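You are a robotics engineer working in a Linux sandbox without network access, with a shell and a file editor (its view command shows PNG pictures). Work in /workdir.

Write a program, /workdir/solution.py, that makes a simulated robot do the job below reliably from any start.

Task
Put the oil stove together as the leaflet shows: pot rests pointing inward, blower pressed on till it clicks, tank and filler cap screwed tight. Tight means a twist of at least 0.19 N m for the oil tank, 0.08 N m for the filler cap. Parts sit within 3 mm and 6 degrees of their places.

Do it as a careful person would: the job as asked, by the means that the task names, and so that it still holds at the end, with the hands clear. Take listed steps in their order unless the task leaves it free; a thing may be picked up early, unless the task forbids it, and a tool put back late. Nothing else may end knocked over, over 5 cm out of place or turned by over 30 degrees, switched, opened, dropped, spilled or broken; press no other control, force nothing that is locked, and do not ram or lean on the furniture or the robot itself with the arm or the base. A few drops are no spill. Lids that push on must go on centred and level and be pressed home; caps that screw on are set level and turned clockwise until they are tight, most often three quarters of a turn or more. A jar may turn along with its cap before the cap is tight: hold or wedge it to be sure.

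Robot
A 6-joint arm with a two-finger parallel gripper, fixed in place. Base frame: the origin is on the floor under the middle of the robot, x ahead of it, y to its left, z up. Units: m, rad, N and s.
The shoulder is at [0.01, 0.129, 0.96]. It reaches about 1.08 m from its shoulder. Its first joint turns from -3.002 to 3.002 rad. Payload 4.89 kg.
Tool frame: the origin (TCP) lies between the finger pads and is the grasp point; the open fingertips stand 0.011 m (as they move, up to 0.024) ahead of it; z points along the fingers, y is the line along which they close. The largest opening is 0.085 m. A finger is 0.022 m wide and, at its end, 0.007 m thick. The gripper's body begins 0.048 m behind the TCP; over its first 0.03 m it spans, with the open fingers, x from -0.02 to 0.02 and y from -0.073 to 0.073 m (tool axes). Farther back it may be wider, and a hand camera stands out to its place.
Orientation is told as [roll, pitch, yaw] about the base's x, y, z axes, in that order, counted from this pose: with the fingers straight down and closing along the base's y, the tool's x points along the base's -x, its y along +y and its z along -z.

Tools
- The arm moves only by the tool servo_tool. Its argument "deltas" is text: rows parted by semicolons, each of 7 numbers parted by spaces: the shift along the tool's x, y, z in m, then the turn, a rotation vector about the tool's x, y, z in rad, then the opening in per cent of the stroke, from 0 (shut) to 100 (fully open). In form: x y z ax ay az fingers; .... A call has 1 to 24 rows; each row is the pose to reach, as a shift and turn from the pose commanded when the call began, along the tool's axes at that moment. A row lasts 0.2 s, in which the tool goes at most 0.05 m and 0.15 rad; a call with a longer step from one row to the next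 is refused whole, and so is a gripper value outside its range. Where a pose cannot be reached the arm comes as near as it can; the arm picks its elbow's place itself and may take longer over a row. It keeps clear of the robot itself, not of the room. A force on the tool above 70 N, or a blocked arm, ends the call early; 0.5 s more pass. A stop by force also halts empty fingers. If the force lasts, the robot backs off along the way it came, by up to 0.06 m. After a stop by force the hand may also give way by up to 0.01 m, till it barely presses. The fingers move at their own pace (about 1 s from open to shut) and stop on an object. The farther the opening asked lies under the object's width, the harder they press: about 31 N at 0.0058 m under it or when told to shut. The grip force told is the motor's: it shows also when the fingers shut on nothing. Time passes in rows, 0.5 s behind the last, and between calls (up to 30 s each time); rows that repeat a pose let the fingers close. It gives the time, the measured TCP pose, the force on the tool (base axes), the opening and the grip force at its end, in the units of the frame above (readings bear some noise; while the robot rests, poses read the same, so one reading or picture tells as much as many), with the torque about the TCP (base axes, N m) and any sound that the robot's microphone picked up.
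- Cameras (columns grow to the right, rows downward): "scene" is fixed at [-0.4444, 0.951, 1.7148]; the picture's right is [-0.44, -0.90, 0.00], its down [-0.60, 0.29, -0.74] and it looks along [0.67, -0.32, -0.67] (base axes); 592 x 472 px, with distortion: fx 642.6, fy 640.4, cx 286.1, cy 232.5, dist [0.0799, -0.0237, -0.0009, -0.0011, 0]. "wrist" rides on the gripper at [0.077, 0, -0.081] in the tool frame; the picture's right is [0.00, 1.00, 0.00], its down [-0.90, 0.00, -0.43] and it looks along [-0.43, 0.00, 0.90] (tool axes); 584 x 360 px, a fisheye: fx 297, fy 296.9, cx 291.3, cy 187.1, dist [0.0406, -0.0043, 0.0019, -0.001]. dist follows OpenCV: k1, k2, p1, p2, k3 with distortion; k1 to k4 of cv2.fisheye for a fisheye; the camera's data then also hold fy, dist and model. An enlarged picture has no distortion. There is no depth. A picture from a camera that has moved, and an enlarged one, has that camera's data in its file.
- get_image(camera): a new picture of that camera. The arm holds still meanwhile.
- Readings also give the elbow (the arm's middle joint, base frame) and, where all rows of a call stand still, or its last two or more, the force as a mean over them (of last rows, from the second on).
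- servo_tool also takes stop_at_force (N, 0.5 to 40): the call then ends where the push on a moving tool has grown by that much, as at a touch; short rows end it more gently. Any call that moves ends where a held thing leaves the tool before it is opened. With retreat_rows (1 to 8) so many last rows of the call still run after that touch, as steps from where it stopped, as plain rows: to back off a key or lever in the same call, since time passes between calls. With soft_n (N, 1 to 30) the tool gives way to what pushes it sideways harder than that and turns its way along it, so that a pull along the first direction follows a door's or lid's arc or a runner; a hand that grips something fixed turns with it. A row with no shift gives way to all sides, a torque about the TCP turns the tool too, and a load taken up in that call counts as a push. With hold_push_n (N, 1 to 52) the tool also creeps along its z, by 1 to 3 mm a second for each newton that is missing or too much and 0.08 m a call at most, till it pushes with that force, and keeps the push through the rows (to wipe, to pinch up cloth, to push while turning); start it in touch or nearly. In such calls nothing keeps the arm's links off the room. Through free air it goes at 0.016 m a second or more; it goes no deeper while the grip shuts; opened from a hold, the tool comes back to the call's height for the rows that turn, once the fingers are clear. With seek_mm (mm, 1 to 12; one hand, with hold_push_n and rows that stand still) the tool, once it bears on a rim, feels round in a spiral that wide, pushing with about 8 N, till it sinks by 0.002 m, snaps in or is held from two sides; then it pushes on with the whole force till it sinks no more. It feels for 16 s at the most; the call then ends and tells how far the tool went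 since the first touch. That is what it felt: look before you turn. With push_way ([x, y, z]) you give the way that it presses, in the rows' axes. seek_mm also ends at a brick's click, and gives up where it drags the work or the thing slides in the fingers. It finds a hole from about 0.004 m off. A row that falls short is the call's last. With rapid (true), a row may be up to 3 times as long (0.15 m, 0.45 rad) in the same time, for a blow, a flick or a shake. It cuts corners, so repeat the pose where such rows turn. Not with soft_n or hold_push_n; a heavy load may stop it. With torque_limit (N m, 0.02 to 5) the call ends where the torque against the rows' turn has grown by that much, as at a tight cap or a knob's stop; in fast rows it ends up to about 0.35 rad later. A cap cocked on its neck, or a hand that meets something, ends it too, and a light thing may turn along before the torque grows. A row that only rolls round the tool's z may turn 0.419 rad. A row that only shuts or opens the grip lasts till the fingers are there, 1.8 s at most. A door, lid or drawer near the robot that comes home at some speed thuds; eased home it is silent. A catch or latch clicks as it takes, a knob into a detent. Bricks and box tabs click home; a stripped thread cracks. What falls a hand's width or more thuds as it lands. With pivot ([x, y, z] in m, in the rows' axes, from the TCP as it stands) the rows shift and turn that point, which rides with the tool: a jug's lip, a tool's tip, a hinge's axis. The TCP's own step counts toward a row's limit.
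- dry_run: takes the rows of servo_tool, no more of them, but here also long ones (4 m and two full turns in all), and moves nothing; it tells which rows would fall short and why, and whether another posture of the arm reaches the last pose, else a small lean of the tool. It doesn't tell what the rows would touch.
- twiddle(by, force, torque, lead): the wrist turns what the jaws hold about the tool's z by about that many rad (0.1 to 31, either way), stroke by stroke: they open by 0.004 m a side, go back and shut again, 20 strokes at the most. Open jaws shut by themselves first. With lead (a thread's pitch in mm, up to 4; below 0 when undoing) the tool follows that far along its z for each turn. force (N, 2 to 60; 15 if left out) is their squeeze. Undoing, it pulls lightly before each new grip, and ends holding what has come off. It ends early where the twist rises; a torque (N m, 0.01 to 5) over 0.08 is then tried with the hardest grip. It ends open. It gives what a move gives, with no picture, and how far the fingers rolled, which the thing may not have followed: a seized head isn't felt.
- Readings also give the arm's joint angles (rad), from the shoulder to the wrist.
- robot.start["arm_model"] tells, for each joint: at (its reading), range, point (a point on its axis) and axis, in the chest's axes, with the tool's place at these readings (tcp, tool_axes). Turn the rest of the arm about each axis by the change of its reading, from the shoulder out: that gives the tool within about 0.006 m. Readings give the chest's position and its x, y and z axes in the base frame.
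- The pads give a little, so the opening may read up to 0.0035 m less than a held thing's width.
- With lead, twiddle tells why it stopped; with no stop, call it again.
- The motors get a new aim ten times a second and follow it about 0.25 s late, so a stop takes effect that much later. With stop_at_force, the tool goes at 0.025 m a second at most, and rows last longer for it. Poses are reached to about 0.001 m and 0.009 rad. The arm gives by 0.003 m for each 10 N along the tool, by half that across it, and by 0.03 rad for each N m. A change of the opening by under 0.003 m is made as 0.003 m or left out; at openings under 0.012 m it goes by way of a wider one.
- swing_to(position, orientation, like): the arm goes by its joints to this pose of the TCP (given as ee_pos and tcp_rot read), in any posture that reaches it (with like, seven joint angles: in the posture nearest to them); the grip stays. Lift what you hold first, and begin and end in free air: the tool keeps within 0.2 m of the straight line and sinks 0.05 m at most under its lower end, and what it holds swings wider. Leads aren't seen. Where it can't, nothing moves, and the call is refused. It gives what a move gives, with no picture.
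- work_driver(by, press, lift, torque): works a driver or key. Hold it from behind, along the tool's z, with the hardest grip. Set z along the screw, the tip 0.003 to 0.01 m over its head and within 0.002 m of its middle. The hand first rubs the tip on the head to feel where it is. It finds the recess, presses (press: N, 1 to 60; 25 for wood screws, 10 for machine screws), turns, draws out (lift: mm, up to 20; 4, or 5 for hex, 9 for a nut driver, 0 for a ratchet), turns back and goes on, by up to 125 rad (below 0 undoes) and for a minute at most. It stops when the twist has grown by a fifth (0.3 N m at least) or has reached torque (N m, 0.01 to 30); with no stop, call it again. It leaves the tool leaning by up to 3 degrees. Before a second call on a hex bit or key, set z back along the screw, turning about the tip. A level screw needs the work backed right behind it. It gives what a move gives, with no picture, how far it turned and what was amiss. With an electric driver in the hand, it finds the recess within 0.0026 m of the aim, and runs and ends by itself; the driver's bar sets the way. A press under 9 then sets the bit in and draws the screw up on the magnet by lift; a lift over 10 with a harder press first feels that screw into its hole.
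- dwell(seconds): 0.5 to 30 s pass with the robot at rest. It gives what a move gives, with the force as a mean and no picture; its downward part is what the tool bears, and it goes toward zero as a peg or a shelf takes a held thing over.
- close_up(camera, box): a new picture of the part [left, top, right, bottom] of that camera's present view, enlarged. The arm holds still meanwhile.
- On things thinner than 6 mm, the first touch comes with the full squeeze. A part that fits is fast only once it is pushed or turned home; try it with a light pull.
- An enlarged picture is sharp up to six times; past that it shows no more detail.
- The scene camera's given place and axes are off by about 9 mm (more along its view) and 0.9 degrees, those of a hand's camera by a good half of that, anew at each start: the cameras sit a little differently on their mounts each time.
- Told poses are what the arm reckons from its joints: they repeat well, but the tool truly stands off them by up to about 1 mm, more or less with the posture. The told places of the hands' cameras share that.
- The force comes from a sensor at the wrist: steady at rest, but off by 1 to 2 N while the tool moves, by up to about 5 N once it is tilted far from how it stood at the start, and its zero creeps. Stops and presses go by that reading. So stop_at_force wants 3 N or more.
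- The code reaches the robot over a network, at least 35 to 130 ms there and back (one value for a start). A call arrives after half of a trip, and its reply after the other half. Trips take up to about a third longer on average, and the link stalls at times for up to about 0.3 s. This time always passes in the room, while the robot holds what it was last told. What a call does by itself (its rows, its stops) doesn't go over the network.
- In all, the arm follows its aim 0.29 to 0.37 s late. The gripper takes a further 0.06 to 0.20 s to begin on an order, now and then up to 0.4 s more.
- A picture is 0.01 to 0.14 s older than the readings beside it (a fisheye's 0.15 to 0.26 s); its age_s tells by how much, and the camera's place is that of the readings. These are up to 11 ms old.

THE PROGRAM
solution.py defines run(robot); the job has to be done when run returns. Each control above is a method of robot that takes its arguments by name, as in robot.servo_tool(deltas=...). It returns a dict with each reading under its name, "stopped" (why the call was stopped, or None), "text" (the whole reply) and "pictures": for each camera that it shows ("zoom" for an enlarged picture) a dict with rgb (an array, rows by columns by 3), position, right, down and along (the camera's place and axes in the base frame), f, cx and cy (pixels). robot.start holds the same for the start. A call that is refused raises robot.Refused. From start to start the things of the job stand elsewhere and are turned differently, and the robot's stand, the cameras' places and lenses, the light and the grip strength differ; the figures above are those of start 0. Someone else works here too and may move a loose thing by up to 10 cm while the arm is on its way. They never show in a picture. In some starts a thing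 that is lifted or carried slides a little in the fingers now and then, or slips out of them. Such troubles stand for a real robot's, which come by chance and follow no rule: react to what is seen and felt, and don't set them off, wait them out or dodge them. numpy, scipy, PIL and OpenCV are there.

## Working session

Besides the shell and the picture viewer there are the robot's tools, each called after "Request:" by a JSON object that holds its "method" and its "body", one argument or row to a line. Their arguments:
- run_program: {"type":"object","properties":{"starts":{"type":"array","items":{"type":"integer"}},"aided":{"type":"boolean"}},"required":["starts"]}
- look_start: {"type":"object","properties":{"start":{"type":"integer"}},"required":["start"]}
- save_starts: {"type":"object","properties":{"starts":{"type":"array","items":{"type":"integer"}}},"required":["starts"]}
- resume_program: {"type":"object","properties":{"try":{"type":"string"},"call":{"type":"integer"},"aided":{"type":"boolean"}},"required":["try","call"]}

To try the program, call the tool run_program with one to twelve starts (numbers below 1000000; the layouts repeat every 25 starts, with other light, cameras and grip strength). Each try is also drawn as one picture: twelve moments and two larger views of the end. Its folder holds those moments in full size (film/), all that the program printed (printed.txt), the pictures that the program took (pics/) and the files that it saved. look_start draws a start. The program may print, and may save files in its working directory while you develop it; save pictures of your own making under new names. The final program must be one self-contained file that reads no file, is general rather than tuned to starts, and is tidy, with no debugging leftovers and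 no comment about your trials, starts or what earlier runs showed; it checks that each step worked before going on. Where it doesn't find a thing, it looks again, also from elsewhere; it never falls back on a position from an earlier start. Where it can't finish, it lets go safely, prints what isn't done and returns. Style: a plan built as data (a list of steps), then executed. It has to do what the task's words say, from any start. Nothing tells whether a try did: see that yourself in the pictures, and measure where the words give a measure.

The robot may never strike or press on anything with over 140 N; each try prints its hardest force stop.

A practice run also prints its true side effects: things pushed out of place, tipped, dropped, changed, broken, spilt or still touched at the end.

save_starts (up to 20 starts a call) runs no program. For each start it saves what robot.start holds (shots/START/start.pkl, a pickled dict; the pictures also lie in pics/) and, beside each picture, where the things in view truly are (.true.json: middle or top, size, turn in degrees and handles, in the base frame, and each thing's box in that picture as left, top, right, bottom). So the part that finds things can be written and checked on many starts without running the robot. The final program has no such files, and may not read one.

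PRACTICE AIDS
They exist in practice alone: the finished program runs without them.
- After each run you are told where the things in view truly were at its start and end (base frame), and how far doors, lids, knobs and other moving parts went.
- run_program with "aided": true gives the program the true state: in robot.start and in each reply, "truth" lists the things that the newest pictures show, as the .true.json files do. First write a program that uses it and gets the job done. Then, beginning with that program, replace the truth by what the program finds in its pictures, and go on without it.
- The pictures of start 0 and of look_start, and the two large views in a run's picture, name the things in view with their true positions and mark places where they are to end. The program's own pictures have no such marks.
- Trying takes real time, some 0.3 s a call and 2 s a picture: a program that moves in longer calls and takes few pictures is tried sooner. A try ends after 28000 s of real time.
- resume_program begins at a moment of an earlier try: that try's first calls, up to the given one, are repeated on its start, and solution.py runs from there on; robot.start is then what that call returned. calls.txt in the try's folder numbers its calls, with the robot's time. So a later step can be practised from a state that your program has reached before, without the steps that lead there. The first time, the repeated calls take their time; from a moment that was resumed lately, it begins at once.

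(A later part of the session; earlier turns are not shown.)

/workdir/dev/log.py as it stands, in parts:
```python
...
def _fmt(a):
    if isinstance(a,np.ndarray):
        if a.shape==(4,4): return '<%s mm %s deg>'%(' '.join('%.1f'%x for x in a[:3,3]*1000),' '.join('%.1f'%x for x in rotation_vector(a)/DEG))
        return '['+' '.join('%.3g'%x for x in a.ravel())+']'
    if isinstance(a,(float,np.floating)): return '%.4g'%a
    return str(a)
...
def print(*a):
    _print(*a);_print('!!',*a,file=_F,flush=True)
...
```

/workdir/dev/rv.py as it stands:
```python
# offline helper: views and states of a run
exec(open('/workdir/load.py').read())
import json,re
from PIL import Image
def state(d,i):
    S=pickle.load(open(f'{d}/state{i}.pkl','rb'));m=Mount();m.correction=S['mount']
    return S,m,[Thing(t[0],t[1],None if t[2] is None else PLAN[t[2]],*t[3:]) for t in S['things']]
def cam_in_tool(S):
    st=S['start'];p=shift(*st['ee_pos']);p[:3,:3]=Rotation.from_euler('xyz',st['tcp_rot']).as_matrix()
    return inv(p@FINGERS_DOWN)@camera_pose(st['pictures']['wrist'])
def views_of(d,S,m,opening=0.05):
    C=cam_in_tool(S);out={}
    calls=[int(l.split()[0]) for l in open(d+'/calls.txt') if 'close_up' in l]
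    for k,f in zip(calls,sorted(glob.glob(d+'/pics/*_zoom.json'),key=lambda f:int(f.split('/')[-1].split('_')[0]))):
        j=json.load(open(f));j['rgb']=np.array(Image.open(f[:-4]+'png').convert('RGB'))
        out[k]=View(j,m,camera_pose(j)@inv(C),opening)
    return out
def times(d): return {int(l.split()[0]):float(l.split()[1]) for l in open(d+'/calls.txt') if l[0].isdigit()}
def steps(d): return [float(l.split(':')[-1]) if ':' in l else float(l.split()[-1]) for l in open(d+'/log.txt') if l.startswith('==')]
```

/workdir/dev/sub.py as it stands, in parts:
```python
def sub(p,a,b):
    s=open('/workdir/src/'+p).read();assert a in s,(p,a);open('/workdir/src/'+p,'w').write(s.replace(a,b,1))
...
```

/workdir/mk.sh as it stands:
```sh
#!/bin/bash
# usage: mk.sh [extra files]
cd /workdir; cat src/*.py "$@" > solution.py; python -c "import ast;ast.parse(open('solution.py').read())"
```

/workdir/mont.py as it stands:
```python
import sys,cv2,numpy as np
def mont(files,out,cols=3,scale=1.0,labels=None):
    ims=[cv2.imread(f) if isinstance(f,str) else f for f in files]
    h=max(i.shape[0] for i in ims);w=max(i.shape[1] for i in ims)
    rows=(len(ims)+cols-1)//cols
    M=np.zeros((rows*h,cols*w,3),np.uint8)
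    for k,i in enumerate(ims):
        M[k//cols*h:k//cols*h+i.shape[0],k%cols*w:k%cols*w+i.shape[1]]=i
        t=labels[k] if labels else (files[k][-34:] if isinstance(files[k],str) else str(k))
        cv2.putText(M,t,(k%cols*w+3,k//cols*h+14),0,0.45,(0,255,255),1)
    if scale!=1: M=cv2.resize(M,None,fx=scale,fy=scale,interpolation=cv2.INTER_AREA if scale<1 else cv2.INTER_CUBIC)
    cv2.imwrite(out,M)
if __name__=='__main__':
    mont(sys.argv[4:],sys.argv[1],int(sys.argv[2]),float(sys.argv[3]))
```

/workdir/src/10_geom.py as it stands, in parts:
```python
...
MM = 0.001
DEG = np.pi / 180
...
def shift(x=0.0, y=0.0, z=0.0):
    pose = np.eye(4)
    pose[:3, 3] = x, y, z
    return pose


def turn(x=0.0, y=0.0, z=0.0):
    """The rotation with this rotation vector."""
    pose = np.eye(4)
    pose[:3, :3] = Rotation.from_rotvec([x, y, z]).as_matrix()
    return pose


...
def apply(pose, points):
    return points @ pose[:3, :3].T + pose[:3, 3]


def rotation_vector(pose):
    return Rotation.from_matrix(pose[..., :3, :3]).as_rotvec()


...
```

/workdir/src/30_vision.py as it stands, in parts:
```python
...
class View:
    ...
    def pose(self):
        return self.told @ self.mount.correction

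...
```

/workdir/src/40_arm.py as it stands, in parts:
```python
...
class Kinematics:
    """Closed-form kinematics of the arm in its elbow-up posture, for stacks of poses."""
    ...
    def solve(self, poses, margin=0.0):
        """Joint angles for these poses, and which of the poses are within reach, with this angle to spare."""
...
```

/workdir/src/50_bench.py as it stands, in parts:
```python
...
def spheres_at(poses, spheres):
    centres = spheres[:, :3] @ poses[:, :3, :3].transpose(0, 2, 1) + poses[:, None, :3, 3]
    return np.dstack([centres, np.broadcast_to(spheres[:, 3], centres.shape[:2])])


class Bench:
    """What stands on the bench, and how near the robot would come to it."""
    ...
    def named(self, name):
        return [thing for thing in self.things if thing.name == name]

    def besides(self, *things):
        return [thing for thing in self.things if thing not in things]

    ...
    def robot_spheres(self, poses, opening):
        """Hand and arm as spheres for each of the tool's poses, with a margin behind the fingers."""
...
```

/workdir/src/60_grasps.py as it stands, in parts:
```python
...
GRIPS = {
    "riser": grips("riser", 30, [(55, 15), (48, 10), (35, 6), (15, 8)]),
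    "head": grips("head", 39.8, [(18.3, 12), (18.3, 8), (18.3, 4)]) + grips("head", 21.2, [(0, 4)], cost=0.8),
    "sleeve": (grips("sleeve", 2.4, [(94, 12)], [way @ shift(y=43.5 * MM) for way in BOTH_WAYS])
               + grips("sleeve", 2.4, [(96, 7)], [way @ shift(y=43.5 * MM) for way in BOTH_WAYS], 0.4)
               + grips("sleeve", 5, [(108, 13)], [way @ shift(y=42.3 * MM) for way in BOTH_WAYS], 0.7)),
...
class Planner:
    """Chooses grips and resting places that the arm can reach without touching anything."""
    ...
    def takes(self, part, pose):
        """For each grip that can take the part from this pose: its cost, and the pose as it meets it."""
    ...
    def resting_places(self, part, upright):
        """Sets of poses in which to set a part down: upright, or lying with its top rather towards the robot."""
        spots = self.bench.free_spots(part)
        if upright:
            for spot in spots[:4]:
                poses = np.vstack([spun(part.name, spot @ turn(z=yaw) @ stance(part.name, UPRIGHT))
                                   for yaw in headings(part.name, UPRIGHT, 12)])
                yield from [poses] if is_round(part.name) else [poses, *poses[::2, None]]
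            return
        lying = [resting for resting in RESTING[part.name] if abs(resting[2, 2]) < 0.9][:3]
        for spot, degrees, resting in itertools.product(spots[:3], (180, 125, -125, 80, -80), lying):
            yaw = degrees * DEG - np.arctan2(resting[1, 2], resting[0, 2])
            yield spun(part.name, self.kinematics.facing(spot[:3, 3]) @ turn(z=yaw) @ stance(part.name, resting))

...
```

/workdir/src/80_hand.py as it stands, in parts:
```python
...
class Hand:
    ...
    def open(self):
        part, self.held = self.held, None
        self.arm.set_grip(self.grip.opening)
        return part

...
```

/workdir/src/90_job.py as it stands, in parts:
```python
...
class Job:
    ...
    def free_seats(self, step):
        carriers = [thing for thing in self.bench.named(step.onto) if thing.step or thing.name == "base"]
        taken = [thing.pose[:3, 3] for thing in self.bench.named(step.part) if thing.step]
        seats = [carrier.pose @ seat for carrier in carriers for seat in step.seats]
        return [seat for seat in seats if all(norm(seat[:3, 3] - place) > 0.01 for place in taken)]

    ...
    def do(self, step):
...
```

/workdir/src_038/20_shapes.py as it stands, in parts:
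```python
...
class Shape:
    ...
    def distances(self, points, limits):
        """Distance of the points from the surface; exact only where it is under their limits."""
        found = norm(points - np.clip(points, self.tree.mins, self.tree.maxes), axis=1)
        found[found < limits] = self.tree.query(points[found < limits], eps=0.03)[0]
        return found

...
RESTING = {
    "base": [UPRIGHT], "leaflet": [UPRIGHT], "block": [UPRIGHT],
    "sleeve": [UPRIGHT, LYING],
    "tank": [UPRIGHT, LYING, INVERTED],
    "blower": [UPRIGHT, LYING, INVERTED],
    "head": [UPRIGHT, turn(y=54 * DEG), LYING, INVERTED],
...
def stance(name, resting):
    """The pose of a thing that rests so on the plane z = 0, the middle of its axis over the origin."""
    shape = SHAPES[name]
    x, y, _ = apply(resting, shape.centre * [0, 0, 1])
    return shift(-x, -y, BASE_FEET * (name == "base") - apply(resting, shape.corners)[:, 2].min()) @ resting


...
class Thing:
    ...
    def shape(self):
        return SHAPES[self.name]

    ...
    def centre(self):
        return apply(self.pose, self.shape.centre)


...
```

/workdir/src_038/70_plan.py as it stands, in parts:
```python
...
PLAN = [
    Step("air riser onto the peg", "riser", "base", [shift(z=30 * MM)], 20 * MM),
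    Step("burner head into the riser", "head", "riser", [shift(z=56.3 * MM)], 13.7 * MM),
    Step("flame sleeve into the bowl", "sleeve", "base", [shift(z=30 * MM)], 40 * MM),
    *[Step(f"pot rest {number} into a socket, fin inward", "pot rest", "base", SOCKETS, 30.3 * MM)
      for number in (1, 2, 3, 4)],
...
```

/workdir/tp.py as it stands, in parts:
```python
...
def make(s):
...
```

```bash
cd /workdir && ./mk.sh dev/log.py && cat load.py && cat > /tmp/a.py <<'E'
exec(open('/workdir/dev/rv.py').read())
d='runs/044_start117'
S,m,things=state(d,6)
kin=Kinematics(S['start'])
b=Bench(kin,S['z'],things);b.inner=S['inner']
pl=Planner(b)
print('origin',kin.origin)
for t in things: print(t.name,_fmt(t.pose),t.step and t.step.title)
part=[t for t in things if t.name=='pot rest' and not t.step][0]
tk=pl.takes(part,part.pose)
print(len(tk))
for g,(c,p) in tk.items(): print(_fmt(g.tool),g.width,c,_fmt(p@g.tool))
for g in GRIPS['pot rest']:
    tool=part.pose@g.tool
    tilt=np.arccos(-tool[2,2])/DEG
    if tilt<90:
        a,w=kin.solve(tool)
        room=b.room(b.robot_spheres(tool,g.opening),b.besides(part))[0]
        if w[0]: print(_fmt(g.tool),g.width,'tilt %.0f'%tilt,w,room,a.round(2))
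E
python /tmp/a.py
```

```text
import glob,pickle,time
for f in sorted(glob.glob('/workdir/src/*.py')): exec(compile(open(f).read(),f,'exec'))
np.set_printoptions(precision=4,suppress=True,linewidth=200)
from mont import mont
NAMES={'stove base':'base','air riser':'riser','brass burner head':'head','flame sleeve':'sleeve','pot rest':'pot rest','battery blower':'blower','oil tank':'tank','filler cap':'cap','pot rest block':'block','leaflet':'leaflet'}
def true_things(tr):
    out=[]
    for t in tr:
        n=NAMES[t['name']];yaw=t['yaw']*DEG+np.pi*(n=='pot rest')
        if n=='leaflet': out.append(Thing(n,shift(*t['centre'][:2],0.74)@turn(z=yaw+np.pi/2)@shift(-.0945)));continue
        out.append(Thing(n,shift(*t['centre'][:2],0.74)@turn(z=yaw)@shift(-SHAPES[n].centre[0])@stance(n,LYING if t['tilt']>45 else UPRIGHT)))
    return out
def draw(view,things,others=None):
    im=view.rgb[...,::-1].copy()
    for t in things:
        tr=Tracing(t,view,[o for o in (others or things) if o is not t],400)
        if len(tr.points)<3: continue
        tr.update(np.eye(4));off,st=tr.match(2.)
        for p,o,s in zip(tr.pixels,off,st): cv2.circle(im,tuple(np.round(p*16).astype(int)),14,(0,255,0) if abs(o)<1.5 and s>.2 else (0,0,255),-1,cv2.LINE_AA,4)
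    return im
origin [0.0599 0.     0.9601]Traceback (most recent call last):
  File "/tmp/a.py", line 8, in <module>
    for t in things: print(t.name,_fmt(t.pose),t.step and t.step.title)
                                  ^^^^
NameError: name '_fmt' is not defined
```

View /workdir/runs/044_start117/film.png

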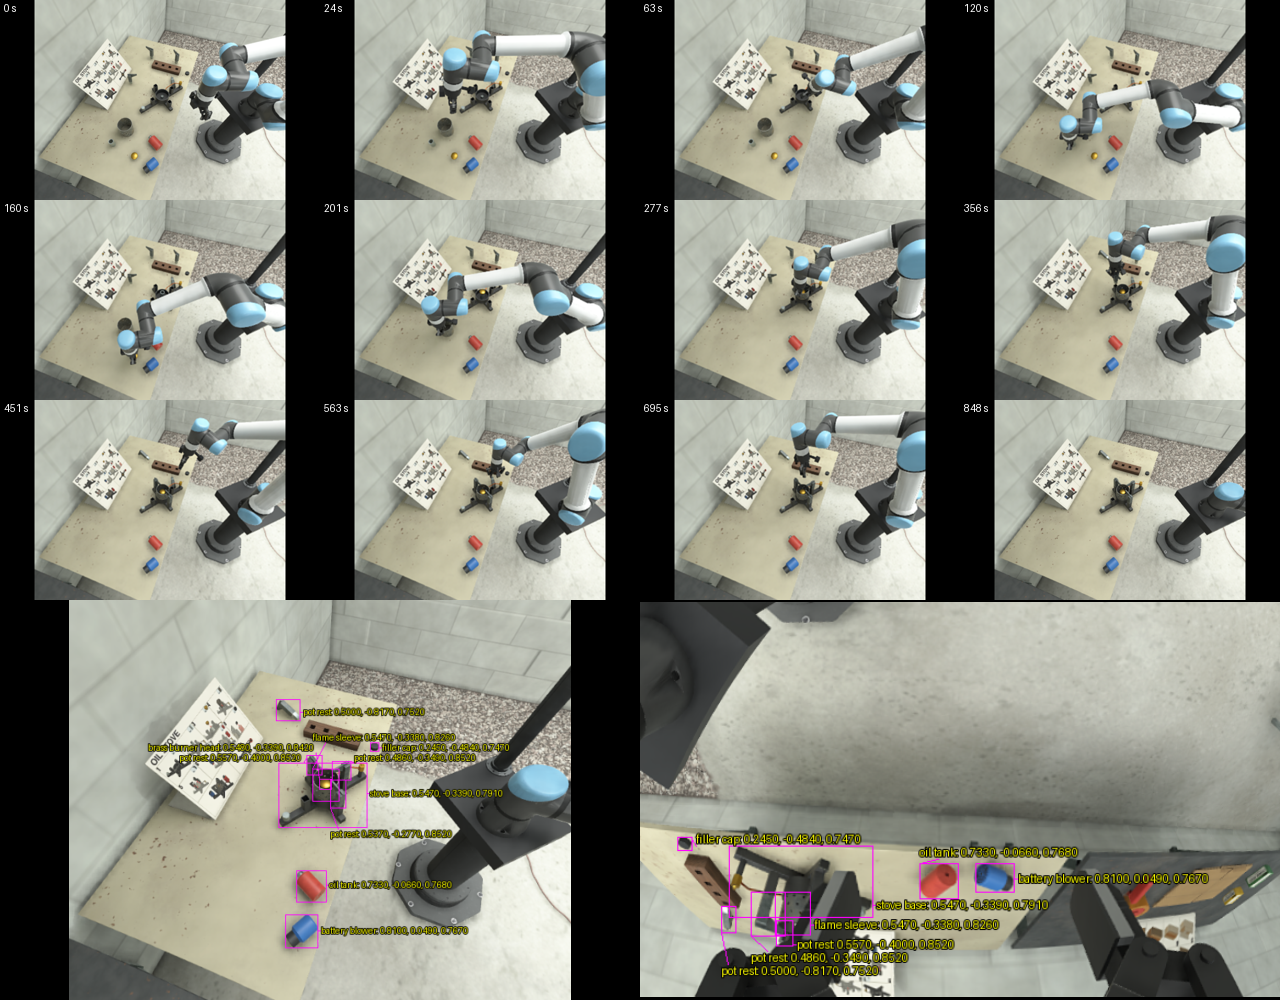

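```bash
cd /workdir && cat >> dev/rv.py <<'E'
def _fmt(a):
    if isinstance(a,np.ndarray):
        if a.shape==(4,4): return '<%s mm %s deg>'%(' '.join('%.1f'%x for x in a[:3,3]*1000),' '.join('%.1f'%x for x in rotation_vector(a)/DEG))
        return '['+' '.join('%.3g'%x for x in a.ravel())+']'
    if isinstance(a,(float,np.floating)): return '%.4g'%a
    return str(a)
def log(*a,**k): pass
E
python /tmp/a.py
```

```text
origin [0.0599 0.     0.9601]
base <547.2 -339.2 742.0 mm 0.0 -0.0 -170.6 deg> None
leaflet <794.7 -573.0 743.7 mm 0.1 0.0 -43.6 deg> None
block <379.8 -606.5 739.5 mm -0.0 -0.0 135.0 deg> None
tank <717.9 -21.6 766.7 mm 55.5 77.1 -55.4 deg> None
blower <850.0 59.2 766.3 mm 119.4 15.6 -119.3 deg> None
head <547.1 -338.9 828.2 mm 0.4 1.1 -50.6 deg> burner head into the riser
pot rest <533.8 -256.2 797.4 mm 0.1 -0.2 -81.0 deg> pot rest 2 into a socket, fin inward
pot rest <560.6 -422.0 796.8 mm 0.0 -0.0 99.2 deg> pot rest 1 into a socket, fin inward
riser <546.9 -339.0 772.5 mm 0.0 0.0 -50.6 deg> air riser onto the peg
cap <245.7 -484.6 740.1 mm 0.0 -0.0 0.7 deg> None
sleeve <547.1 -339.1 771.8 mm -0.1 0.0 129.5 deg> flame sleeve into the bowl
pot rest <469.1 -767.6 747.4 mm 32.6 58.1 -52.2 deg> None
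pot rest <464.0 -353.8 796.8 mm -0.3 0.2 9.8 deg> pot rest 3 into a socket, fin inward
11
<-8.5 0.0 83.5 mm 0.0 80.0 0.0 deg> 0.024800000000000003 0.6393191480334199 <506.3 -828.5 791.6 mm 71.9 128.1 -23.3 deg>
<-8.6 0.0 85.0 mm 0.0 90.0 0.0 deg> 0.024800000000000003 0.46473243932610053 <507.0 -829.6 792.4 mm 76.5 136.4 -17.6 deg>
<-8.5 0.0 86.5 mm 0.0 100.0 0.0 deg> 0.024800000000000003 0.29037579405074027 <507.7 -830.8 792.9 mm 81.1 144.5 -11.4 deg>
<-14.7 0.0 79.7 mm 0.0 70.0 0.0 deg> 0.024800000000000003 1.080814429643497 <503.1 -823.3 795.5 mm 67.2 119.7 -28.5 deg>
<-15.4 0.0 82.3 mm 0.0 80.0 0.0 deg> 0.024800000000000003 0.7187685952266584 <504.1 -825.0 797.2 mm 71.9 128.1 -23.3 deg>
<-15.6 0.0 85.0 mm 0.0 90.0 0.0 deg> 0.024800000000000003 0.544769667123379 <505.4 -827.0 798.7 mm 76.5 136.4 -17.6 deg>
<-15.4 0.0 87.7 mm 0.0 100.0 0.0 deg> 0.024800000000000003 0.37039839730207225 <506.7 -829.2 799.6 mm 81.1 144.5 -11.4 deg>
<-17.3 0.0 58.9 mm 0.0 80.0 0.0 deg> 0.024800000000000003 0.8016378690374649 <492.8 -806.4 788.8 mm 71.9 128.1 -23.3 deg>
<-17.6 0.0 62.0 mm 0.0 90.0 0.0 deg> 0.024800000000000003 0.6250387077158659 <494.1 -808.6 790.4 mm 76.5 136.4 -17.6 deg>
<-17.3 0.0 65.1 mm 0.0 100.0 0.0 deg> 0.024800000000000003 0.45065311572427436 <495.6 -811.0 791.5 mm 81.1 144.5 -11.4 deg>
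<-16.5 0.0 68.0 mm 0.0 110.0 0.0 deg> 0.024800000000000003 0.2759360848846276 <497.2 -813.6 792.1 mm 85.5 152.4 -4.5 deg>
<-4.3 0.0 77.5 mm 0.0 30.0 0.0 deg> 0.024800000000000003 tilt 86 [ True] -0.10662538325256005 [[-1.29  1.47  0.97  3.94  1.31 -0.02]]
<-5.5 0.0 78.4 mm 0.0 40.0 0.0 deg> 0.024800000000000003 tilt 76 [ True] -0.060197605057867594 [[-1.29  1.36  1.09  3.77  1.32 -0.07]]
<-6.6 0.0 79.5 mm 0.0 50.0 0.0 deg> 0.024800000000000003 tilt 66 [ True] -0.04889926603498489 [[-1.28  1.26  1.16  3.56  1.34 -0.11]]
<-7.5 0.0 80.7 mm 0.0 60.0 0.0 deg> 0.024800000000000003 tilt 56 [ True] -0.02366477607455795 [[-1.27  1.18  1.18  3.32  1.36 -0.14]]
<-8.1 0.0 82.1 mm 0.0 70.0 0.0 deg> 0.024800000000000003 tilt 46 [ True] -0.0001974981632239664 [[-1.26  1.13  1.14  3.06  1.4  -0.17]]
<-8.5 0.0 83.5 mm 0.0 80.0 0.0 deg> 0.024800000000000003 tilt 36 [ True] 0.02332964682226552 [[-1.25  1.11  1.05  2.78  1.44 -0.19]]
<-8.6 0.0 85.0 mm 0.0 90.0 0.0 deg> 0.024800000000000003 tilt 26 [ True] 0.025 [[-1.24  1.13  0.9   2.48  1.47 -0.2 ]]
<-8.5 0.0 86.5 mm 0.0 100.0 0.0 deg> 0.024800000000000003 tilt 16 [ True] 0.025 [[-1.23  1.2   0.67  2.14  1.51 -0.2 ]]
<-8.1 0.0 87.9 mm 0.0 110.0 0.0 deg> 0.024800000000000003 tilt 6 [ True] 0.025 [[-1.22  1.4   0.19  1.69  1.55 -0.2 ]]
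<-7.8 0.0 71.5 mm 0.0 30.0 0.0 deg> 0.024800000000000003 tilt 86 [ True] -0.1061352978796491 [[-1.29  1.46  1.    3.96  1.3  -0.02]]
<-10.0 0.0 73.0 mm 0.0 40.0 0.0 deg> 0.024800000000000003 tilt 76 [ True] -0.058498041349288106 [[-1.29  1.34  1.13  3.79  1.31 -0.07]]
<-12.0 0.0 75.0 mm 0.0 50.0 0.0 deg> 0.024800000000000003 tilt 66 [ True] -0.04615776509726725 [[-1.28  1.24  1.19  3.57  1.33 -0.11]]
<-13.5 0.0 77.2 mm 0.0 60.0 0.0 deg> 0.024800000000000003 tilt 56 [ True] -0.020076091188946113 [[-1.28  1.16  1.21  3.33  1.36 -0.14]]
<-14.7 0.0 79.7 mm 0.0 70.0 0.0 deg> 0.024800000000000003 tilt 46 [ True] 0.004607742053036792 [[-1.27  1.11  1.17  3.07  1.4  -0.17]]
<-15.4 0.0 82.3 mm 0.0 80.0 0.0 deg> 0.024800000000000003 tilt 36 [ True] 0.025 [[-1.26  1.09  1.07  2.78  1.43 -0.19]]
<-15.6 0.0 85.0 mm 0.0 90.0 0.0 deg> 0.024800000000000003 tilt 26 [ True] 0.025 [[-1.25  1.11  0.92  2.48  1.47 -0.2 ]]
<-15.4 0.0 87.7 mm 0.0 100.0 0.0 deg> 0.024800000000000003 tilt 16 [ True] 0.025 [[-1.23  1.19  0.68  2.14  1.51 -0.2 ]]
<-14.7 0.0 90.3 mm 0.0 110.0 0.0 deg> 0.024800000000000003 tilt 6 [ True] 0.025 [[-1.22  1.39  0.2   1.69  1.55 -0.2 ]]
<-8.8 0.0 46.8 mm 0.0 30.0 0.0 deg> 0.024800000000000003 tilt 86 [ True] -0.11607240655130019 [[-1.3   1.44  1.09  4.03  1.29 -0.02]]
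<-11.3 0.0 48.5 mm 0.0 40.0 0.0 deg> 0.024800000000000003 tilt 76 [ True] -0.06807526017257376 [[-1.3   1.33  1.21  3.85  1.3  -0.07]]
<-13.5 0.0 50.7 mm 0.0 50.0 0.0 deg> 0.024800000000000003 tilt 66 [ True] -0.05467990875058391 [[-1.29  1.23  1.28  3.64  1.33 -0.11]]
<-15.2 0.0 53.2 mm 0.0 60.0 0.0 deg> 0.024800000000000003 tilt 56 [ True] -0.026295569956989978 [[-1.28  1.14  1.29  3.4   1.36 -0.15]]
<-16.5 0.0 56.0 mm 0.0 70.0 0.0 deg> 0.024800000000000003 tilt 46 [ True] -0.004084461203805921 [[-1.27  1.09  1.26  3.13  1.39 -0.18]]
<-17.3 0.0 58.9 mm 0.0 80.0 0.0 deg> 0.024800000000000003 tilt 36 [ True] 0.020295960635786838 [[-1.26  1.06  1.17  2.85  1.43 -0.2 ]]
<-17.6 0.0 62.0 mm 0.0 90.0 0.0 deg> 0.024800000000000003 tilt 26 [ True] 0.025 [[-1.25  1.07  1.03  2.55  1.47 -0.21]]
<-17.3 0.0 65.1 mm 0.0 100.0 0.0 deg> 0.024800000000000003 tilt 16 [ True] 0.025 [[-1.24  1.13  0.83  2.23  1.51 -0.21]]
<-16.5 0.0 68.0 mm 0.0 110.0 0.0 deg> 0.024800000000000003 tilt 6 [ True] 0.025 [[-1.23  1.25  0.5   1.86  1.55 -0.21]]
```

```bash
cd /workdir && cat tp.py && cat dev/sub.py && ls shots | head -40 && nproc && free -g
```

```text
exec(open('/workdir/load.py').read())
import json,sys
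J=[None]
def log(*a,**k):
    if a[0]=='no tipping': J[0].txt.append('NOTIP')
    if a[0]=='tipping': J[0].txt.append('T%d'%a[2])
def save(*a): pass
def clock(j): return ''
def tail(j): return ''
class R:
    Refused=KeyError
class FE:
    def __getattr__(s,n): return lambda *a,**k: True
def make(s):
    S=pickle.load(open(f'shots/{s}/start.pkl','rb'));r=R();r.start=S;j=Job(r);B=j.bench;j.eyes=FE();j.txt=[];j.rows=0;J[0]=j;j.bad=0;j.carry=0
    tr={}
    for f in glob.glob(f'shots/{s}/**/*.true.json',recursive=True):
        t=json.load(open(f));t=t if isinstance(t,list) else t['things']
        for x in t: tr[(x['name'],tuple(x['centre']))]=x
    B.things=true_things(tr.values())
    xy=np.array([t.centre[:2] for t in B.things]);h=cv2.convexHull(xy.astype(np.float32))
    B.inner=np.array([p for p in itertools.product(np.arange(-1,1,.02),repeat=2) if cv2.pointPolygonTest(h,p,False)>0])
    def follow(poses,**o):
        a,w=B.kinematics.solve(np.array(poses))
        if not w.all() and ((a[:,4]>2.54).any() or (a[:,2]<.05).any() or (abs(a[:,5])>2.95).any()): j.txt.append('OUT:'+sys._getframe(2).f_code.co_name+sys._getframe(3).f_code.co_name)
        if j.hand.held and len(poses)>3 and sys._getframe(2).f_code.co_name=='travel':
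            P=np.array([j.arm.pose,*poses])@inv(j.hand.grip.tool);tl=np.arccos(np.clip(P[1:,2,2],-1,1))/DEG;c=P@np.r_[j.hand.held.shape.centre,1];v=norm(np.diff(c[:,:2],axis=0),axis=1)
            j.carry+=len(poses);j.bad+=int(((tl>12)&(tl<78)&(v>.006)).sum())
        j.arm.pose=poses[-1];j.arm.opening=j.hand.grip.width if j.hand.held else j.arm.grip;j.arm.heard='snap';j.rows+=len(poses)
    j.arm.follow=follow;j.hand.pull_holds=lambda h:True;j.hand.twist_on=lambda p:0
    w=j.hand.wring;j.hand.wring=lambda *a:w(*a) or True
    j.hand.tighten=lambda *a:j.hand.open() and 1
    g=j.grasp
    def grasp(part,m):
        tl=lambda p:int(round(np.arccos(np.clip(-(p@m.grip.tool)[2,2],-1,1))/DEG))
        j.txt.append('%s%d>%d%s%s'%(part.name[:2],tl(m.source),tl(m.goal),'(%d)'%(m.stroke/DEG) if m.stroke else '','|' if m.final else ','));g(part,m);j.goal=m.goal
    j.grasp=grasp
    def seated(part,carrier,seat,views): part.pose=carrier.pose@seat;return True
    j.eyes.see_seated=seated
    return j
if __name__=='__main__':
  TRIES=2
  for s in map(int,sys.argv[1:]):
    j=make(s);t0=time.time();ok=[j.do(st) for st in PLAN];j.finish()
    print(s,all(ok),' '.join(j.txt),j.rows,j.carry,j.bad,'%.0fs'%(time.time()-t0),flush=True)
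def sub(p,a,b):
    s=open('/workdir/src/'+p).read();assert a in s,(p,a);open('/workdir/src/'+p,'w').write(s.replace(a,b,1))
def between(p,a,z,b):
    s=open('/workdir/src/'+p).read();i=s.index(a);j=s.index(z,i) if z else len(s);open('/workdir/src/'+p,'w').write(s[:i]+b+s[j:])
0
1
10
11
12
13
14
15
16
17
18
19
2
20
21
22
23
24
3
4
5
6
7
8
9
2
               total        used        free      shared  buff/cache   available
Mem:               3           0           3           0           0           3
Swap:              0           0           0
```

```bash
cd /workdir && cp -r src src_044 && cat > /tmp/p.py <<'E'
from sub import *
sub('60_grasps.py','if abs(resting[2, 2]) < 0.9][:3]','if abs(resting[2, 2]) < 0.9]')
E
PYTHONPATH=dev python /tmp/p.py && cat > dev/drops.py <<'E'
# offline: can the planner recover a part that has dropped somewhere?
import sys,io
exec(open('/workdir/tp.py').read().split("if __name__")[0])
TRIES=1
def case(seed):
    rng=np.random.default_rng(seed);s=int(rng.integers(25));k=int(rng.integers(10));j=make(s);B=j.bench;base=B.named('base')[0]
    j.unchecked=set()
    for st in PLAN[:k]:
        p=max([t for t in B.named(st.part) if not t.step],key=lambda t:norm(t.centre[:2]));seats=j.free_seats(st);p.pose=seats[int(rng.integers(len(seats)))];p.step=st
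    st=PLAN[k];p=max([t for t in B.named(st.part) if not t.step],key=lambda t:norm(t.centre[:2]))
    home=p.centre.copy();seat=j.free_seats(st)[0][:3,3]
    for _ in range(200):
        f=rng.choice([0,0,rng.random(),1]);xy=(1-f)*home[:2]+f*seat[:2]+rng.normal(0,.04,2)
        r=int(rng.integers(len(RESTING[p.name])))
        p.pose=shift(*xy,B.z)@turn(z=rng.random()*2*np.pi)@stance(p.name,RESTING[p.name][r])
        pts=apply(p.pose,p.shape.skin)
        if all(o.shape.distances(apply(inv(o.pose),pts),.01).min()>.002 for o in B.besides(p)) and norm(apply(inv(base.pose),p.centre)[:2])>.06: break
    near=min(B.besides(p),key=lambda o:o.shape.distances(apply(inv(o.pose),pts),.2).min())
    desc='%d L%d %s r%d reach %.2f near %s %.0fmm'%(seed,s,p.name,r,norm(p.centre[:2]-B.kinematics.origin[:2]),near.name,1000*near.shape.distances(apply(inv(near.pose),pts),.2).min())
    return j,st,p,desc
if __name__=='__main__':
  for seed in range(int(sys.argv[1]),int(sys.argv[2])):
    j,st,p,desc=case(seed);t0=time.time();n=len(j.planner.takes(p,p.pose));o=io.StringIO()
    with contextlib.redirect_stdout(o): ok=j.do(st)
    print(ok,desc,'takes',n,' '.join(j.txt),o.getvalue().split(':')[-1].strip(),'%.0fs'%(time.time()-t0),flush=True)
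E
(timeout 550 python dev/drops.py 0 150 > /tmp/d1.txt 2>&1 &) ; timeout 550 python dev/drops.py 150 300 > /tmp/d2.txt 2>&1; cat /tmp/d1.txt /tmp/d2.txt | cut -d' ' -f1 | sort | uniq -c; grep -hv ^True /tmp/d1.txt /tmp/d2.txt
```

```text
      5 False
    142 True
False 4 L18 cap r1 reach 0.89 near base 18mm takes 0  the arm cannot get at the cap 9s
False 44 L16 head r1 reach 0.60 near base 7mm takes 0  the arm cannot get at the head 13s
False 171 L19 head r2 reach 0.64 near tank 3mm takes 0  the arm cannot get at the head 4s
False 179 L24 cap r1 reach 0.79 near base 31mm takes 27 ca30>33, there is no clear way for the arm 15s
False 199 L10 pot rest r1 reach 0.48 near block 8mm takes 0  the arm cannot get at the pot rest 1s
```

```bash
cd /workdir && for r in runs/043_start116 runs/044_start118; do echo $r; grep -n -B12 -A14 "tank does not lie right" $r/log.txt | cut -c1-200; done
```

```text
runs/043_start116
176-tipping <240.8 556.5 797.8 mm 112.9 -83.6 78.0 deg> 85
177-held [0.975 0.983 0.975 0.975] <0.8 -0.2 0.6 mm 0.0 0.0 0.0 deg> #85
178-carrier [0.754 0.757 0.758] 186 <-0.0 -0.2 0.6 mm 0.0 -0.0 -0.0 deg> #86
179-held [0.959 0.958 0.957 0.957] <0.1 0.8 0.0 mm -0.0 0.1 0.0 deg> #87
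180-carrier [0.781 0.809 0.8] 166 <0.5 -0.3 -0.0 mm 0.0 0.0 0.0 deg> #88
181-inserted <0.3 1.2 5.1 mm 0.0 -0.2 -0.3 deg> [1.8 0.5 -1.6]
182-wring 2.094 <648.3 353.7 838.7 mm 0.1 -0.1 44.8 deg> [-0.8 -0.1 2.8] [0.09 0.07 0.02] 
183-pull 1.26 0
184-pull -1.95 0.0001
185-pull -5.68 0.0001
186-again <-0.8 0.2 -0.3 mm 0.3 -0.2 0.1 deg>
187-gripped 0.0592 0.056
188:!! oil tank screwed onto the valve: the tank does not lie right between the fingers
189-missing [] #89
190-move True <649.4 354.1 833.9 mm -0.1 -0.1 179.7 deg> <0.0 0.0 57.5 mm 0.0 180.0 0.0 deg> <649.4 354.1 833.8 mm -0.1 -0.1 179.7 deg>
191-confirm tank [0.918] [241]
192-loose 0.9184 1 <0.8 0.4 3.6 mm -0.0 0.0 -0.2 deg> #90
193-gripped 0.0553 0.056
194-wring 5.498 <648.8 353.7 836.0 mm 0.3 0.3 -135.6 deg> [0.4 -3.4 3.5] [-0.03 0.01 0.06] 
195-pull 1.38 0
196-pull 0.78 0
197-pull -2.38 0
198-pull -5.9 0
199-again <-0.4 -0.6 -0.1 mm -0.1 -0.2 0.1 deg>
200-gripped 0.0556 0.056
201-wring 5.498 <649.3 354.0 832.5 mm 0.3 -0.1 -135.6 deg> [-0.9 -0.1 5.9] [-0.07 -0.13 0.07] 
202-again <-0.5 0.2 0.7 mm -0.2 0.1 -0.3 deg>
runs/044_start118
142-tipping <418.5 509.4 840.1 mm -61.7 -111.7 -54.3 deg> 57
143-held [0.915 0.94 0.944 0.948 0.359] <0.5 -0.1 0.8 mm 0.2 -0.9 -0.1 deg> #73
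144-carrier [0.718 0.702 0.704] 322 <0.2 -0.3 -0.1 mm 0.0 0.0 -0.0 deg> #74
145-held [0.898 0.908 0.915 0.912 0.463] <0.5 -0.1 -0.0 mm -0.0 -0.3 -0.0 deg> #75
146-carrier [0.728 0.732 0.732] 289 <-0.1 0.3 -0.3 mm -0.0 0.0 -0.0 deg> #76
147-inserted <0.6 -0.2 4.4 mm 0.0 -0.2 0.2 deg> [-0.5 -0.1 -2.4]
148-wring 1.047 <772.7 605.4 838.2 mm -0.1 -0.2 0.9 deg> [0.3 0.1 -0.1] [0.05 0.1 0.04] 
149-pull 0.6 0
150-pull -2.36 0.0001
151-pull -5.07 0.0001
152-again <-0.3 -0.2 -0.2 mm 0.4 -0.0 0.3 deg>
153-gripped 0.0528 0.056
154:!! oil tank screwed onto the valve: the tank does not lie right between the fingers
155-move True <772.2 605.5 834.6 mm -0.1 0.0 76.0 deg> <-0.3 0.0 57.4 mm 0.0 170.0 0.0 deg> <772.2 605.5 834.1 mm -0.1 0.0 76.0 deg>
156-confirm tank [0.776] [166]
157-loose 0.7762 1 <0.9 -0.4 3.1 mm -0.0 0.0 -0.1 deg> #77
158-gripped 0.0555 0.056
159-wring 1.047 <773.2 606.1 837.8 mm -0.2 0.1 16.0 deg> [1 -0.8 3.4] [-0.01 0.15 0.06] 
160-pull 3.53 0
161-pull 0.37 0.0001
162-pull -2.68 0.0001
163-pull -5.08 0.0001
164-again <-0.6 -0.0 0.2 mm 0.2 -0.3 -0.3 deg>
165-gripped 0.0552 0.056
166-wring 1.047 <773.7 606.0 833.8 mm -0.1 0.1 16.0 deg> [1.9 -3.3 2.8] [-0.06 0.11 0.06] 
167-again <0.3 -0.8 -0.4 mm 0.2 -0.2 0.1 deg>
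168-gripped 0.0555 0.056
```

```bash
cd /workdir && sed -n 96,124p runs/044_start117/log.txt | cut -c1-200; grep -n -E "lift|take" runs/044_start117/trace.txt | sed -n 20,50p | cut -c1-260
```

```text
== pot rest 3 into a socket, fin inward : 418.1
move False <385.2 -493.8 752.5 mm -81.9 -60.2 -81.9 deg> <17.6 0.0 62.0 mm -0.0 -90.0 -0.0 deg> <518.6 -509.2 752.0 mm 2.5 -90.0 2.5 deg>
confirm pot rest [0.737 0.373] [198 -27.7]
loose 0.7369 1 <0.4 0.2 -0.0 mm 0.1 -0.0 0.0 deg> #48
gripped 0.0248 0.0248
!! pot rest 3 into a socket, fin inward: the pot rest is caught on something
gone pot rest #49
found pot rest False <384.2 -494.7 751.6 mm -82.0 -60.1 -82.0 deg>
missing [] #50
move False <384.2 -494.7 751.6 mm -82.0 -60.1 -82.0 deg> <17.6 0.0 62.0 mm -0.0 -90.0 -0.0 deg> <518.6 -509.2 752.0 mm 2.5 -90.0 2.5 deg>
confirm pot rest [0.644 0.348] [144 -38.6]
loose 0.6445 1 <0.4 0.5 -0.1 mm 0.1 0.0 0.0 deg> #51
gripped 0.0248 0.0248
!! pot rest 3 into a socket, fin inward: the pot rest is caught on something
move False <384.0 -495.5 758.2 mm -82.1 -59.8 -81.4 deg> <17.6 0.0 62.0 mm -0.0 -90.0 -0.0 deg> <518.6 -509.2 752.0 mm 2.5 -90.0 2.5 deg>
confirm pot rest [0.49 0.247] [47.4 -73]
loose 0.4897 1 <-0.3 -0.9 3.3 mm 0.0 0.0 0.0 deg> #52
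!! pot rest 3 into a socket, fin inward: the pot rest is not as it was
found pot rest False <383.2 -495.0 751.7 mm -82.0 -60.1 -82.0 deg>
missing [] #53
move False <383.2 -495.0 751.7 mm -82.0 -60.1 -82.0 deg> <17.6 0.0 62.0 mm -0.0 -90.0 -0.0 deg> <477.5 -535.7 752.0 mm -40.6 -83.2 -40.6 deg>
confirm pot rest [0.647 0.345] [145 -40.6]
loose 0.6469 1 <0.2 0.3 0.3 mm 0.3 -0.0 0.0 deg> #54
gripped 0.0248 0.0248
held [0.767 0.761 0.763 0.765 0.426] <-0.3 0.3 0.2 mm -0.3 -0.2 -0.1 deg> #55
held [0.909 0.906 0.896 0.903 0.293] <-0.2 -0.7 0.1 mm 0.2 0.1 0.1 deg> #56
put down 0.0003948 [-0.4 -0.6 -1.9]
confirm pot rest [0.782 0.368] [224 -35.1]
loose 0.7815 1 <0.0 -0.1 -0.1 mm -0.3 -0.0 -0.0 deg> #57
70:: 298.0 shut take 1  <439.4 -775.3 832.5 mm 83.6 159.0 0.0 deg> err [0 0 0.2] 0.0deg [-0.47 -0.15 -0.06] [0.06 -0.1 0.02] 0.0252 
71:: 299.9 creep lift 6 {'stop_at_force': 14} <439.3 -775.5 857.0 mm 83.6 159.0 0.0 deg> err [-0.1 -0.2 -0.5] 0.0deg [-0.5 -0.3 -2.7] [0.06 -0.07 -0.02] 0.0252 
81:: 339.1 glide take 2 {'stop_at_force': 20} <705.5 -586.8 887.4 mm -36.0 -176.1 0.1 deg> err [-0.326 0.0676 -0.188] 0.3deg [-0.6 -0.1 -0.2] [0.03 -0.08 -0.01] 0.0413 
82:: 341.9 creep take 11 {'stop_at_force': 6} <706.3 -587.3 832.7 mm 36.0 176.1 -0.1 deg> err [0.517 -0.451 0.112] 0.3deg [-0.4 0.2 0] [-0.03 -0.06 0.02] 0.0413 
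83:: 343.2 shut take 1  <706.3 -587.3 832.8 mm 36.0 176.1 -0.1 deg> err [0 0 0.1] 0.0deg [-0.42 0.17 0.35] [0 -0.06 0.03] 0.0248 
84:: 345.0 creep lift 6 {'stop_at_force': 14} <706.7 -587.4 857.5 mm 36.0 176.1 -0.1 deg> err [0.4 -0.1 -0.3] 0.0deg [-0.4 0 -2.8] [0 -0.06 0.01] 0.0248 
95:: 382.0 glide take 2 {'stop_at_force': 20} <269.0 -631.5 887.8 mm -120.5 -133.6 0.1 deg> err [0.156 0.076 -0.137] 0.4deg [-0.8 -0.2 0.4] [0.04 -0.1 0.01] 0.0404 
96:: 384.8 creep take 11 {'stop_at_force': 6} <268.7 -631.5 832.7 mm 119.7 133.9 0.2 deg> err [-0.15 0.0926 -0.237] 0.5deg [-0.8 -0.5 -0.1] [0.07 -0.12 0.01] 0.0404 
97:: 386.1 shut take 1  <268.7 -631.5 832.8 mm 119.7 133.9 0.2 deg> err [0 0 0.1] 0.0deg [-0.59 -0.48 0.39] [0.04 -0.1 0] 0.0248 
98:: 387.9 creep lift 6 {'stop_at_force': 14} <268.9 -631.5 857.5 mm 119.7 133.9 0.3 deg> err [0.2 0 -0.3] 0.1deg [-0.8 -0.4 -2.6] [0.08 -0.09 0] 0.0248 
107:: 430.6 glide take 2 {'stop_at_force': 20} <403.9 -435.1 847.5 mm 145.2 106.4 0.0 deg> err [-0.0956 -0.431 0.0551] 0.2deg [-0.8 -0.4 -0.3] [0.08 -0.11 0.02] 0.0413 
108:: 434.4 creep take 16 {'stop_at_force': 6} <404.2 -434.6 770.0 mm -144.7 -107.0 -0.1 deg> err [0.222 0.0934 -0.445] 0.4deg [-0.2 -0.6 -0.1] [0.12 -0.02 0.01] 0.0413 
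109:: 435.7 shut take 1  <404.1 -434.5 770.1 mm -144.7 -107.0 -0.1 deg> err [-0.1 0.1 0.1] 0.0deg [-0.63 -0.25 0] [0.04 -0.09 0.01] 0.0248 
110:: 437.3 creep lift 6 {'stop_at_force': 14} <403.7 -434.6 779.7 mm 144.7 107.1 -0.3 deg> err [-0.4 -0.1 -15.4] 0.3deg [-0.8 -0.4 -2.4] [0.07 -0.11 0] 0.0248 stopped in row 5: the force on the tool changed by as much as was asked; the commanded pose now lies
121:: 481.0 glide take 2 {'stop_at_force': 20} <403.1 -435.5 846.7 mm 144.9 106.5 -0.0 deg> err [-0.15 0.312 0.0976] 0.2deg [-0.5 -0.1 0] [0.01 -0.08 0.01] 0.0404 
122:: 484.9 creep take 16 {'stop_at_force': 6} <402.8 -436.1 769.2 mm 144.9 106.5 -0.0 deg> err [-0.429 -0.262 -0.402] 0.2deg [-0.2 -0.5 0] [0.08 -0.03 -0.01] 0.0404 
123:: 486.3 shut take 1  <402.8 -436.2 769.2 mm -144.8 -106.3 0.4 deg> err [0 -0.1 0] 0.5deg [-0.44 -0.61 -0.07] [0.1 0.05 0] 0.0248 
124:: 487.9 creep lift 6 {'stop_at_force': 14} <402.6 -436.3 775.7 mm -144.7 -106.5 0.6 deg> err [-0.2 -0.1 -18.5] 0.2deg [-0.4 -0.4 -2.5] [0.08 -0.05 0.01] 0.0248 stopped in row 5: the force on the tool changed by as much as was asked; the commanded pose now 
143:: 565.8 glide take 2 {'stop_at_force': 20} <401.6 -435.6 846.3 mm 144.9 106.4 0.0 deg> err [-0.485 -0.0468 -0.189] 0.2deg [0.1 -0.9 -0.4] [0.15 0 0] 0.0408 
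144:: 569.6 creep take 16 {'stop_at_force': 6} <402.4 -435.2 769.9 mm -144.9 -106.5 0.3 deg> err [0.313 0.399 0.411] 0.3deg [-0.4 -0.4 0.4] [0.06 -0.05 0.03] 0.0408 
145:: 571.1 shut take 1  <402.4 -435.2 769.9 mm -144.9 -106.5 0.3 deg> err [0 0 0] 0.0deg [-0.26 -0.36 0.15] [0.08 -0.02 0.02] 0.0248 
146:: 573.0 creep lift 6 {'stop_at_force': 14} <402.0 -434.7 794.8 mm -144.9 -106.5 0.3 deg> err [-0.4 0.5 -0.1] 0.0deg [-0.3 -0.4 -2.4] [0.09 -0.03 -0.01] 0.0248 
154:: 600.4 glide take 2 {'stop_at_force': 20} <398.6 -433.7 841.9 mm 67.1 136.5 -17.7 deg> err [0.374 -0.295 0.59] 0.2deg [-0.5 0.3 -0.5] [0 -0.05 0.01] 0.0276 
155:: 602.8 creep take 9 {'stop_at_force': 6} <410.9 -450.1 805.2 mm 67.1 136.5 -17.7 deg> err [-0.0593 -0.231 -0.105] 0.2deg [-0.3 0.1 -0.7] [-0.01 -0.04 0] 0.0276 
156:: 604.3 shut take 1  <411.0 -450.0 805.1 mm 66.8 136.6 -18.2 deg> err [0.1 0.1 -0.1] 0.4deg [-0.06 0.65 -0.82] [-0.01 -0.08 0.03] 0.006 
157:: 606.1 creep lift 6 {'stop_at_force': 14} <410.6 -450.3 829.7 mm 67.1 136.7 -18.2 deg> err [-0.4 -0.3 -0.4] 0.2deg [0.3 0 -2.8] [0.06 0.07 -0.04] 0.006 
165:: 639.0 glide take 2 {'stop_at_force': 20} <463.6 -492.8 887.6 mm -156.0 -89.7 0.1 deg> err [0.656 -0.417 -0.406] 0.3deg [-1.1 -0.5 -0.4] [0.09 -0.15 -0.01] 0.0408 
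166:: 641.9 creep take 11 {'stop_at_force': 6} <462.9 -492.7 833.3 mm 155.5 90.3 0.4 deg> err [-0.077 -0.304 0.293] 0.4deg [-0.3 -0.5 0.1] [0.08 -0.02 0.02] 0.0408 
167:: 643.1 shut take 1  <462.9 -492.6 833.4 mm 155.5 90.3 0.4 deg> err [0 0.1 0.1] 0.0deg [-0.58 -0.31 0.23] [0.05 -0.04 0.01] 0.0248 
168:: 645.0 creep lift 6 {'stop_at_force': 14} <463.2 -492.3 858.4 mm 155.5 90.3 0.4 deg> err [0.3 0.3 0] 0.0deg [-0.5 -0.3 -3.1] [0.07 -0.06 -0.01] 0.0248 
```

```bash
cd /workdir && cat > /tmp/a.py <<'E'
exec(open('/workdir/dev/rv.py').read())
d='runs/044_start117'
S,m,things=state(d,5)
kin=Kinematics(S['start'])
b=Bench(kin,S['z'],things);b.inner=S['inner']
part=[t for t in things if t.name=='pot rest' and not t.step and t.pose[1,3]>-.55][0]
print(_fmt(inv(things[0].pose)@part.pose))
for r in range(0,40,4):
    sp=spheres_at(np.array([shift(z=r*MM)@part.pose]),part.shape.spheres)
    print(r,things[0].shape.distances(apply(inv(things[0].pose),apply(shift(z=r*MM)@part.pose,part.shape.skin)),.05).min(), b.room(sp,b.besides(part)))
E
python /tmp/a.py; python mont.py /tmp/m.png 2 1 runs/044_start117/o048.jpg runs/044_start117/o049.jpg runs/044_start117/o053.jpg runs/044_start117/o055.jpg
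```

```text
<186.8 121.2 10.4 mm 48.4 -80.2 48.5 deg>
0 0.001312348943835583 [0.0003]
4 0.0007017511335618551 [0.0002]
8 0.0005403380546641373 [-0.0002]
12 0.0010222683872191081 [0.]
16 0.0006381687172011926 [0.0004]
20 0.0008267983368571543 [0.]
24 0.0008550517152086377 [0.0015]
28 0.0009402483011127662 [-0.0001]
32 0.0007302654647584045 [0.0004]
36 0.0010909691486628737 [0.0001]
```

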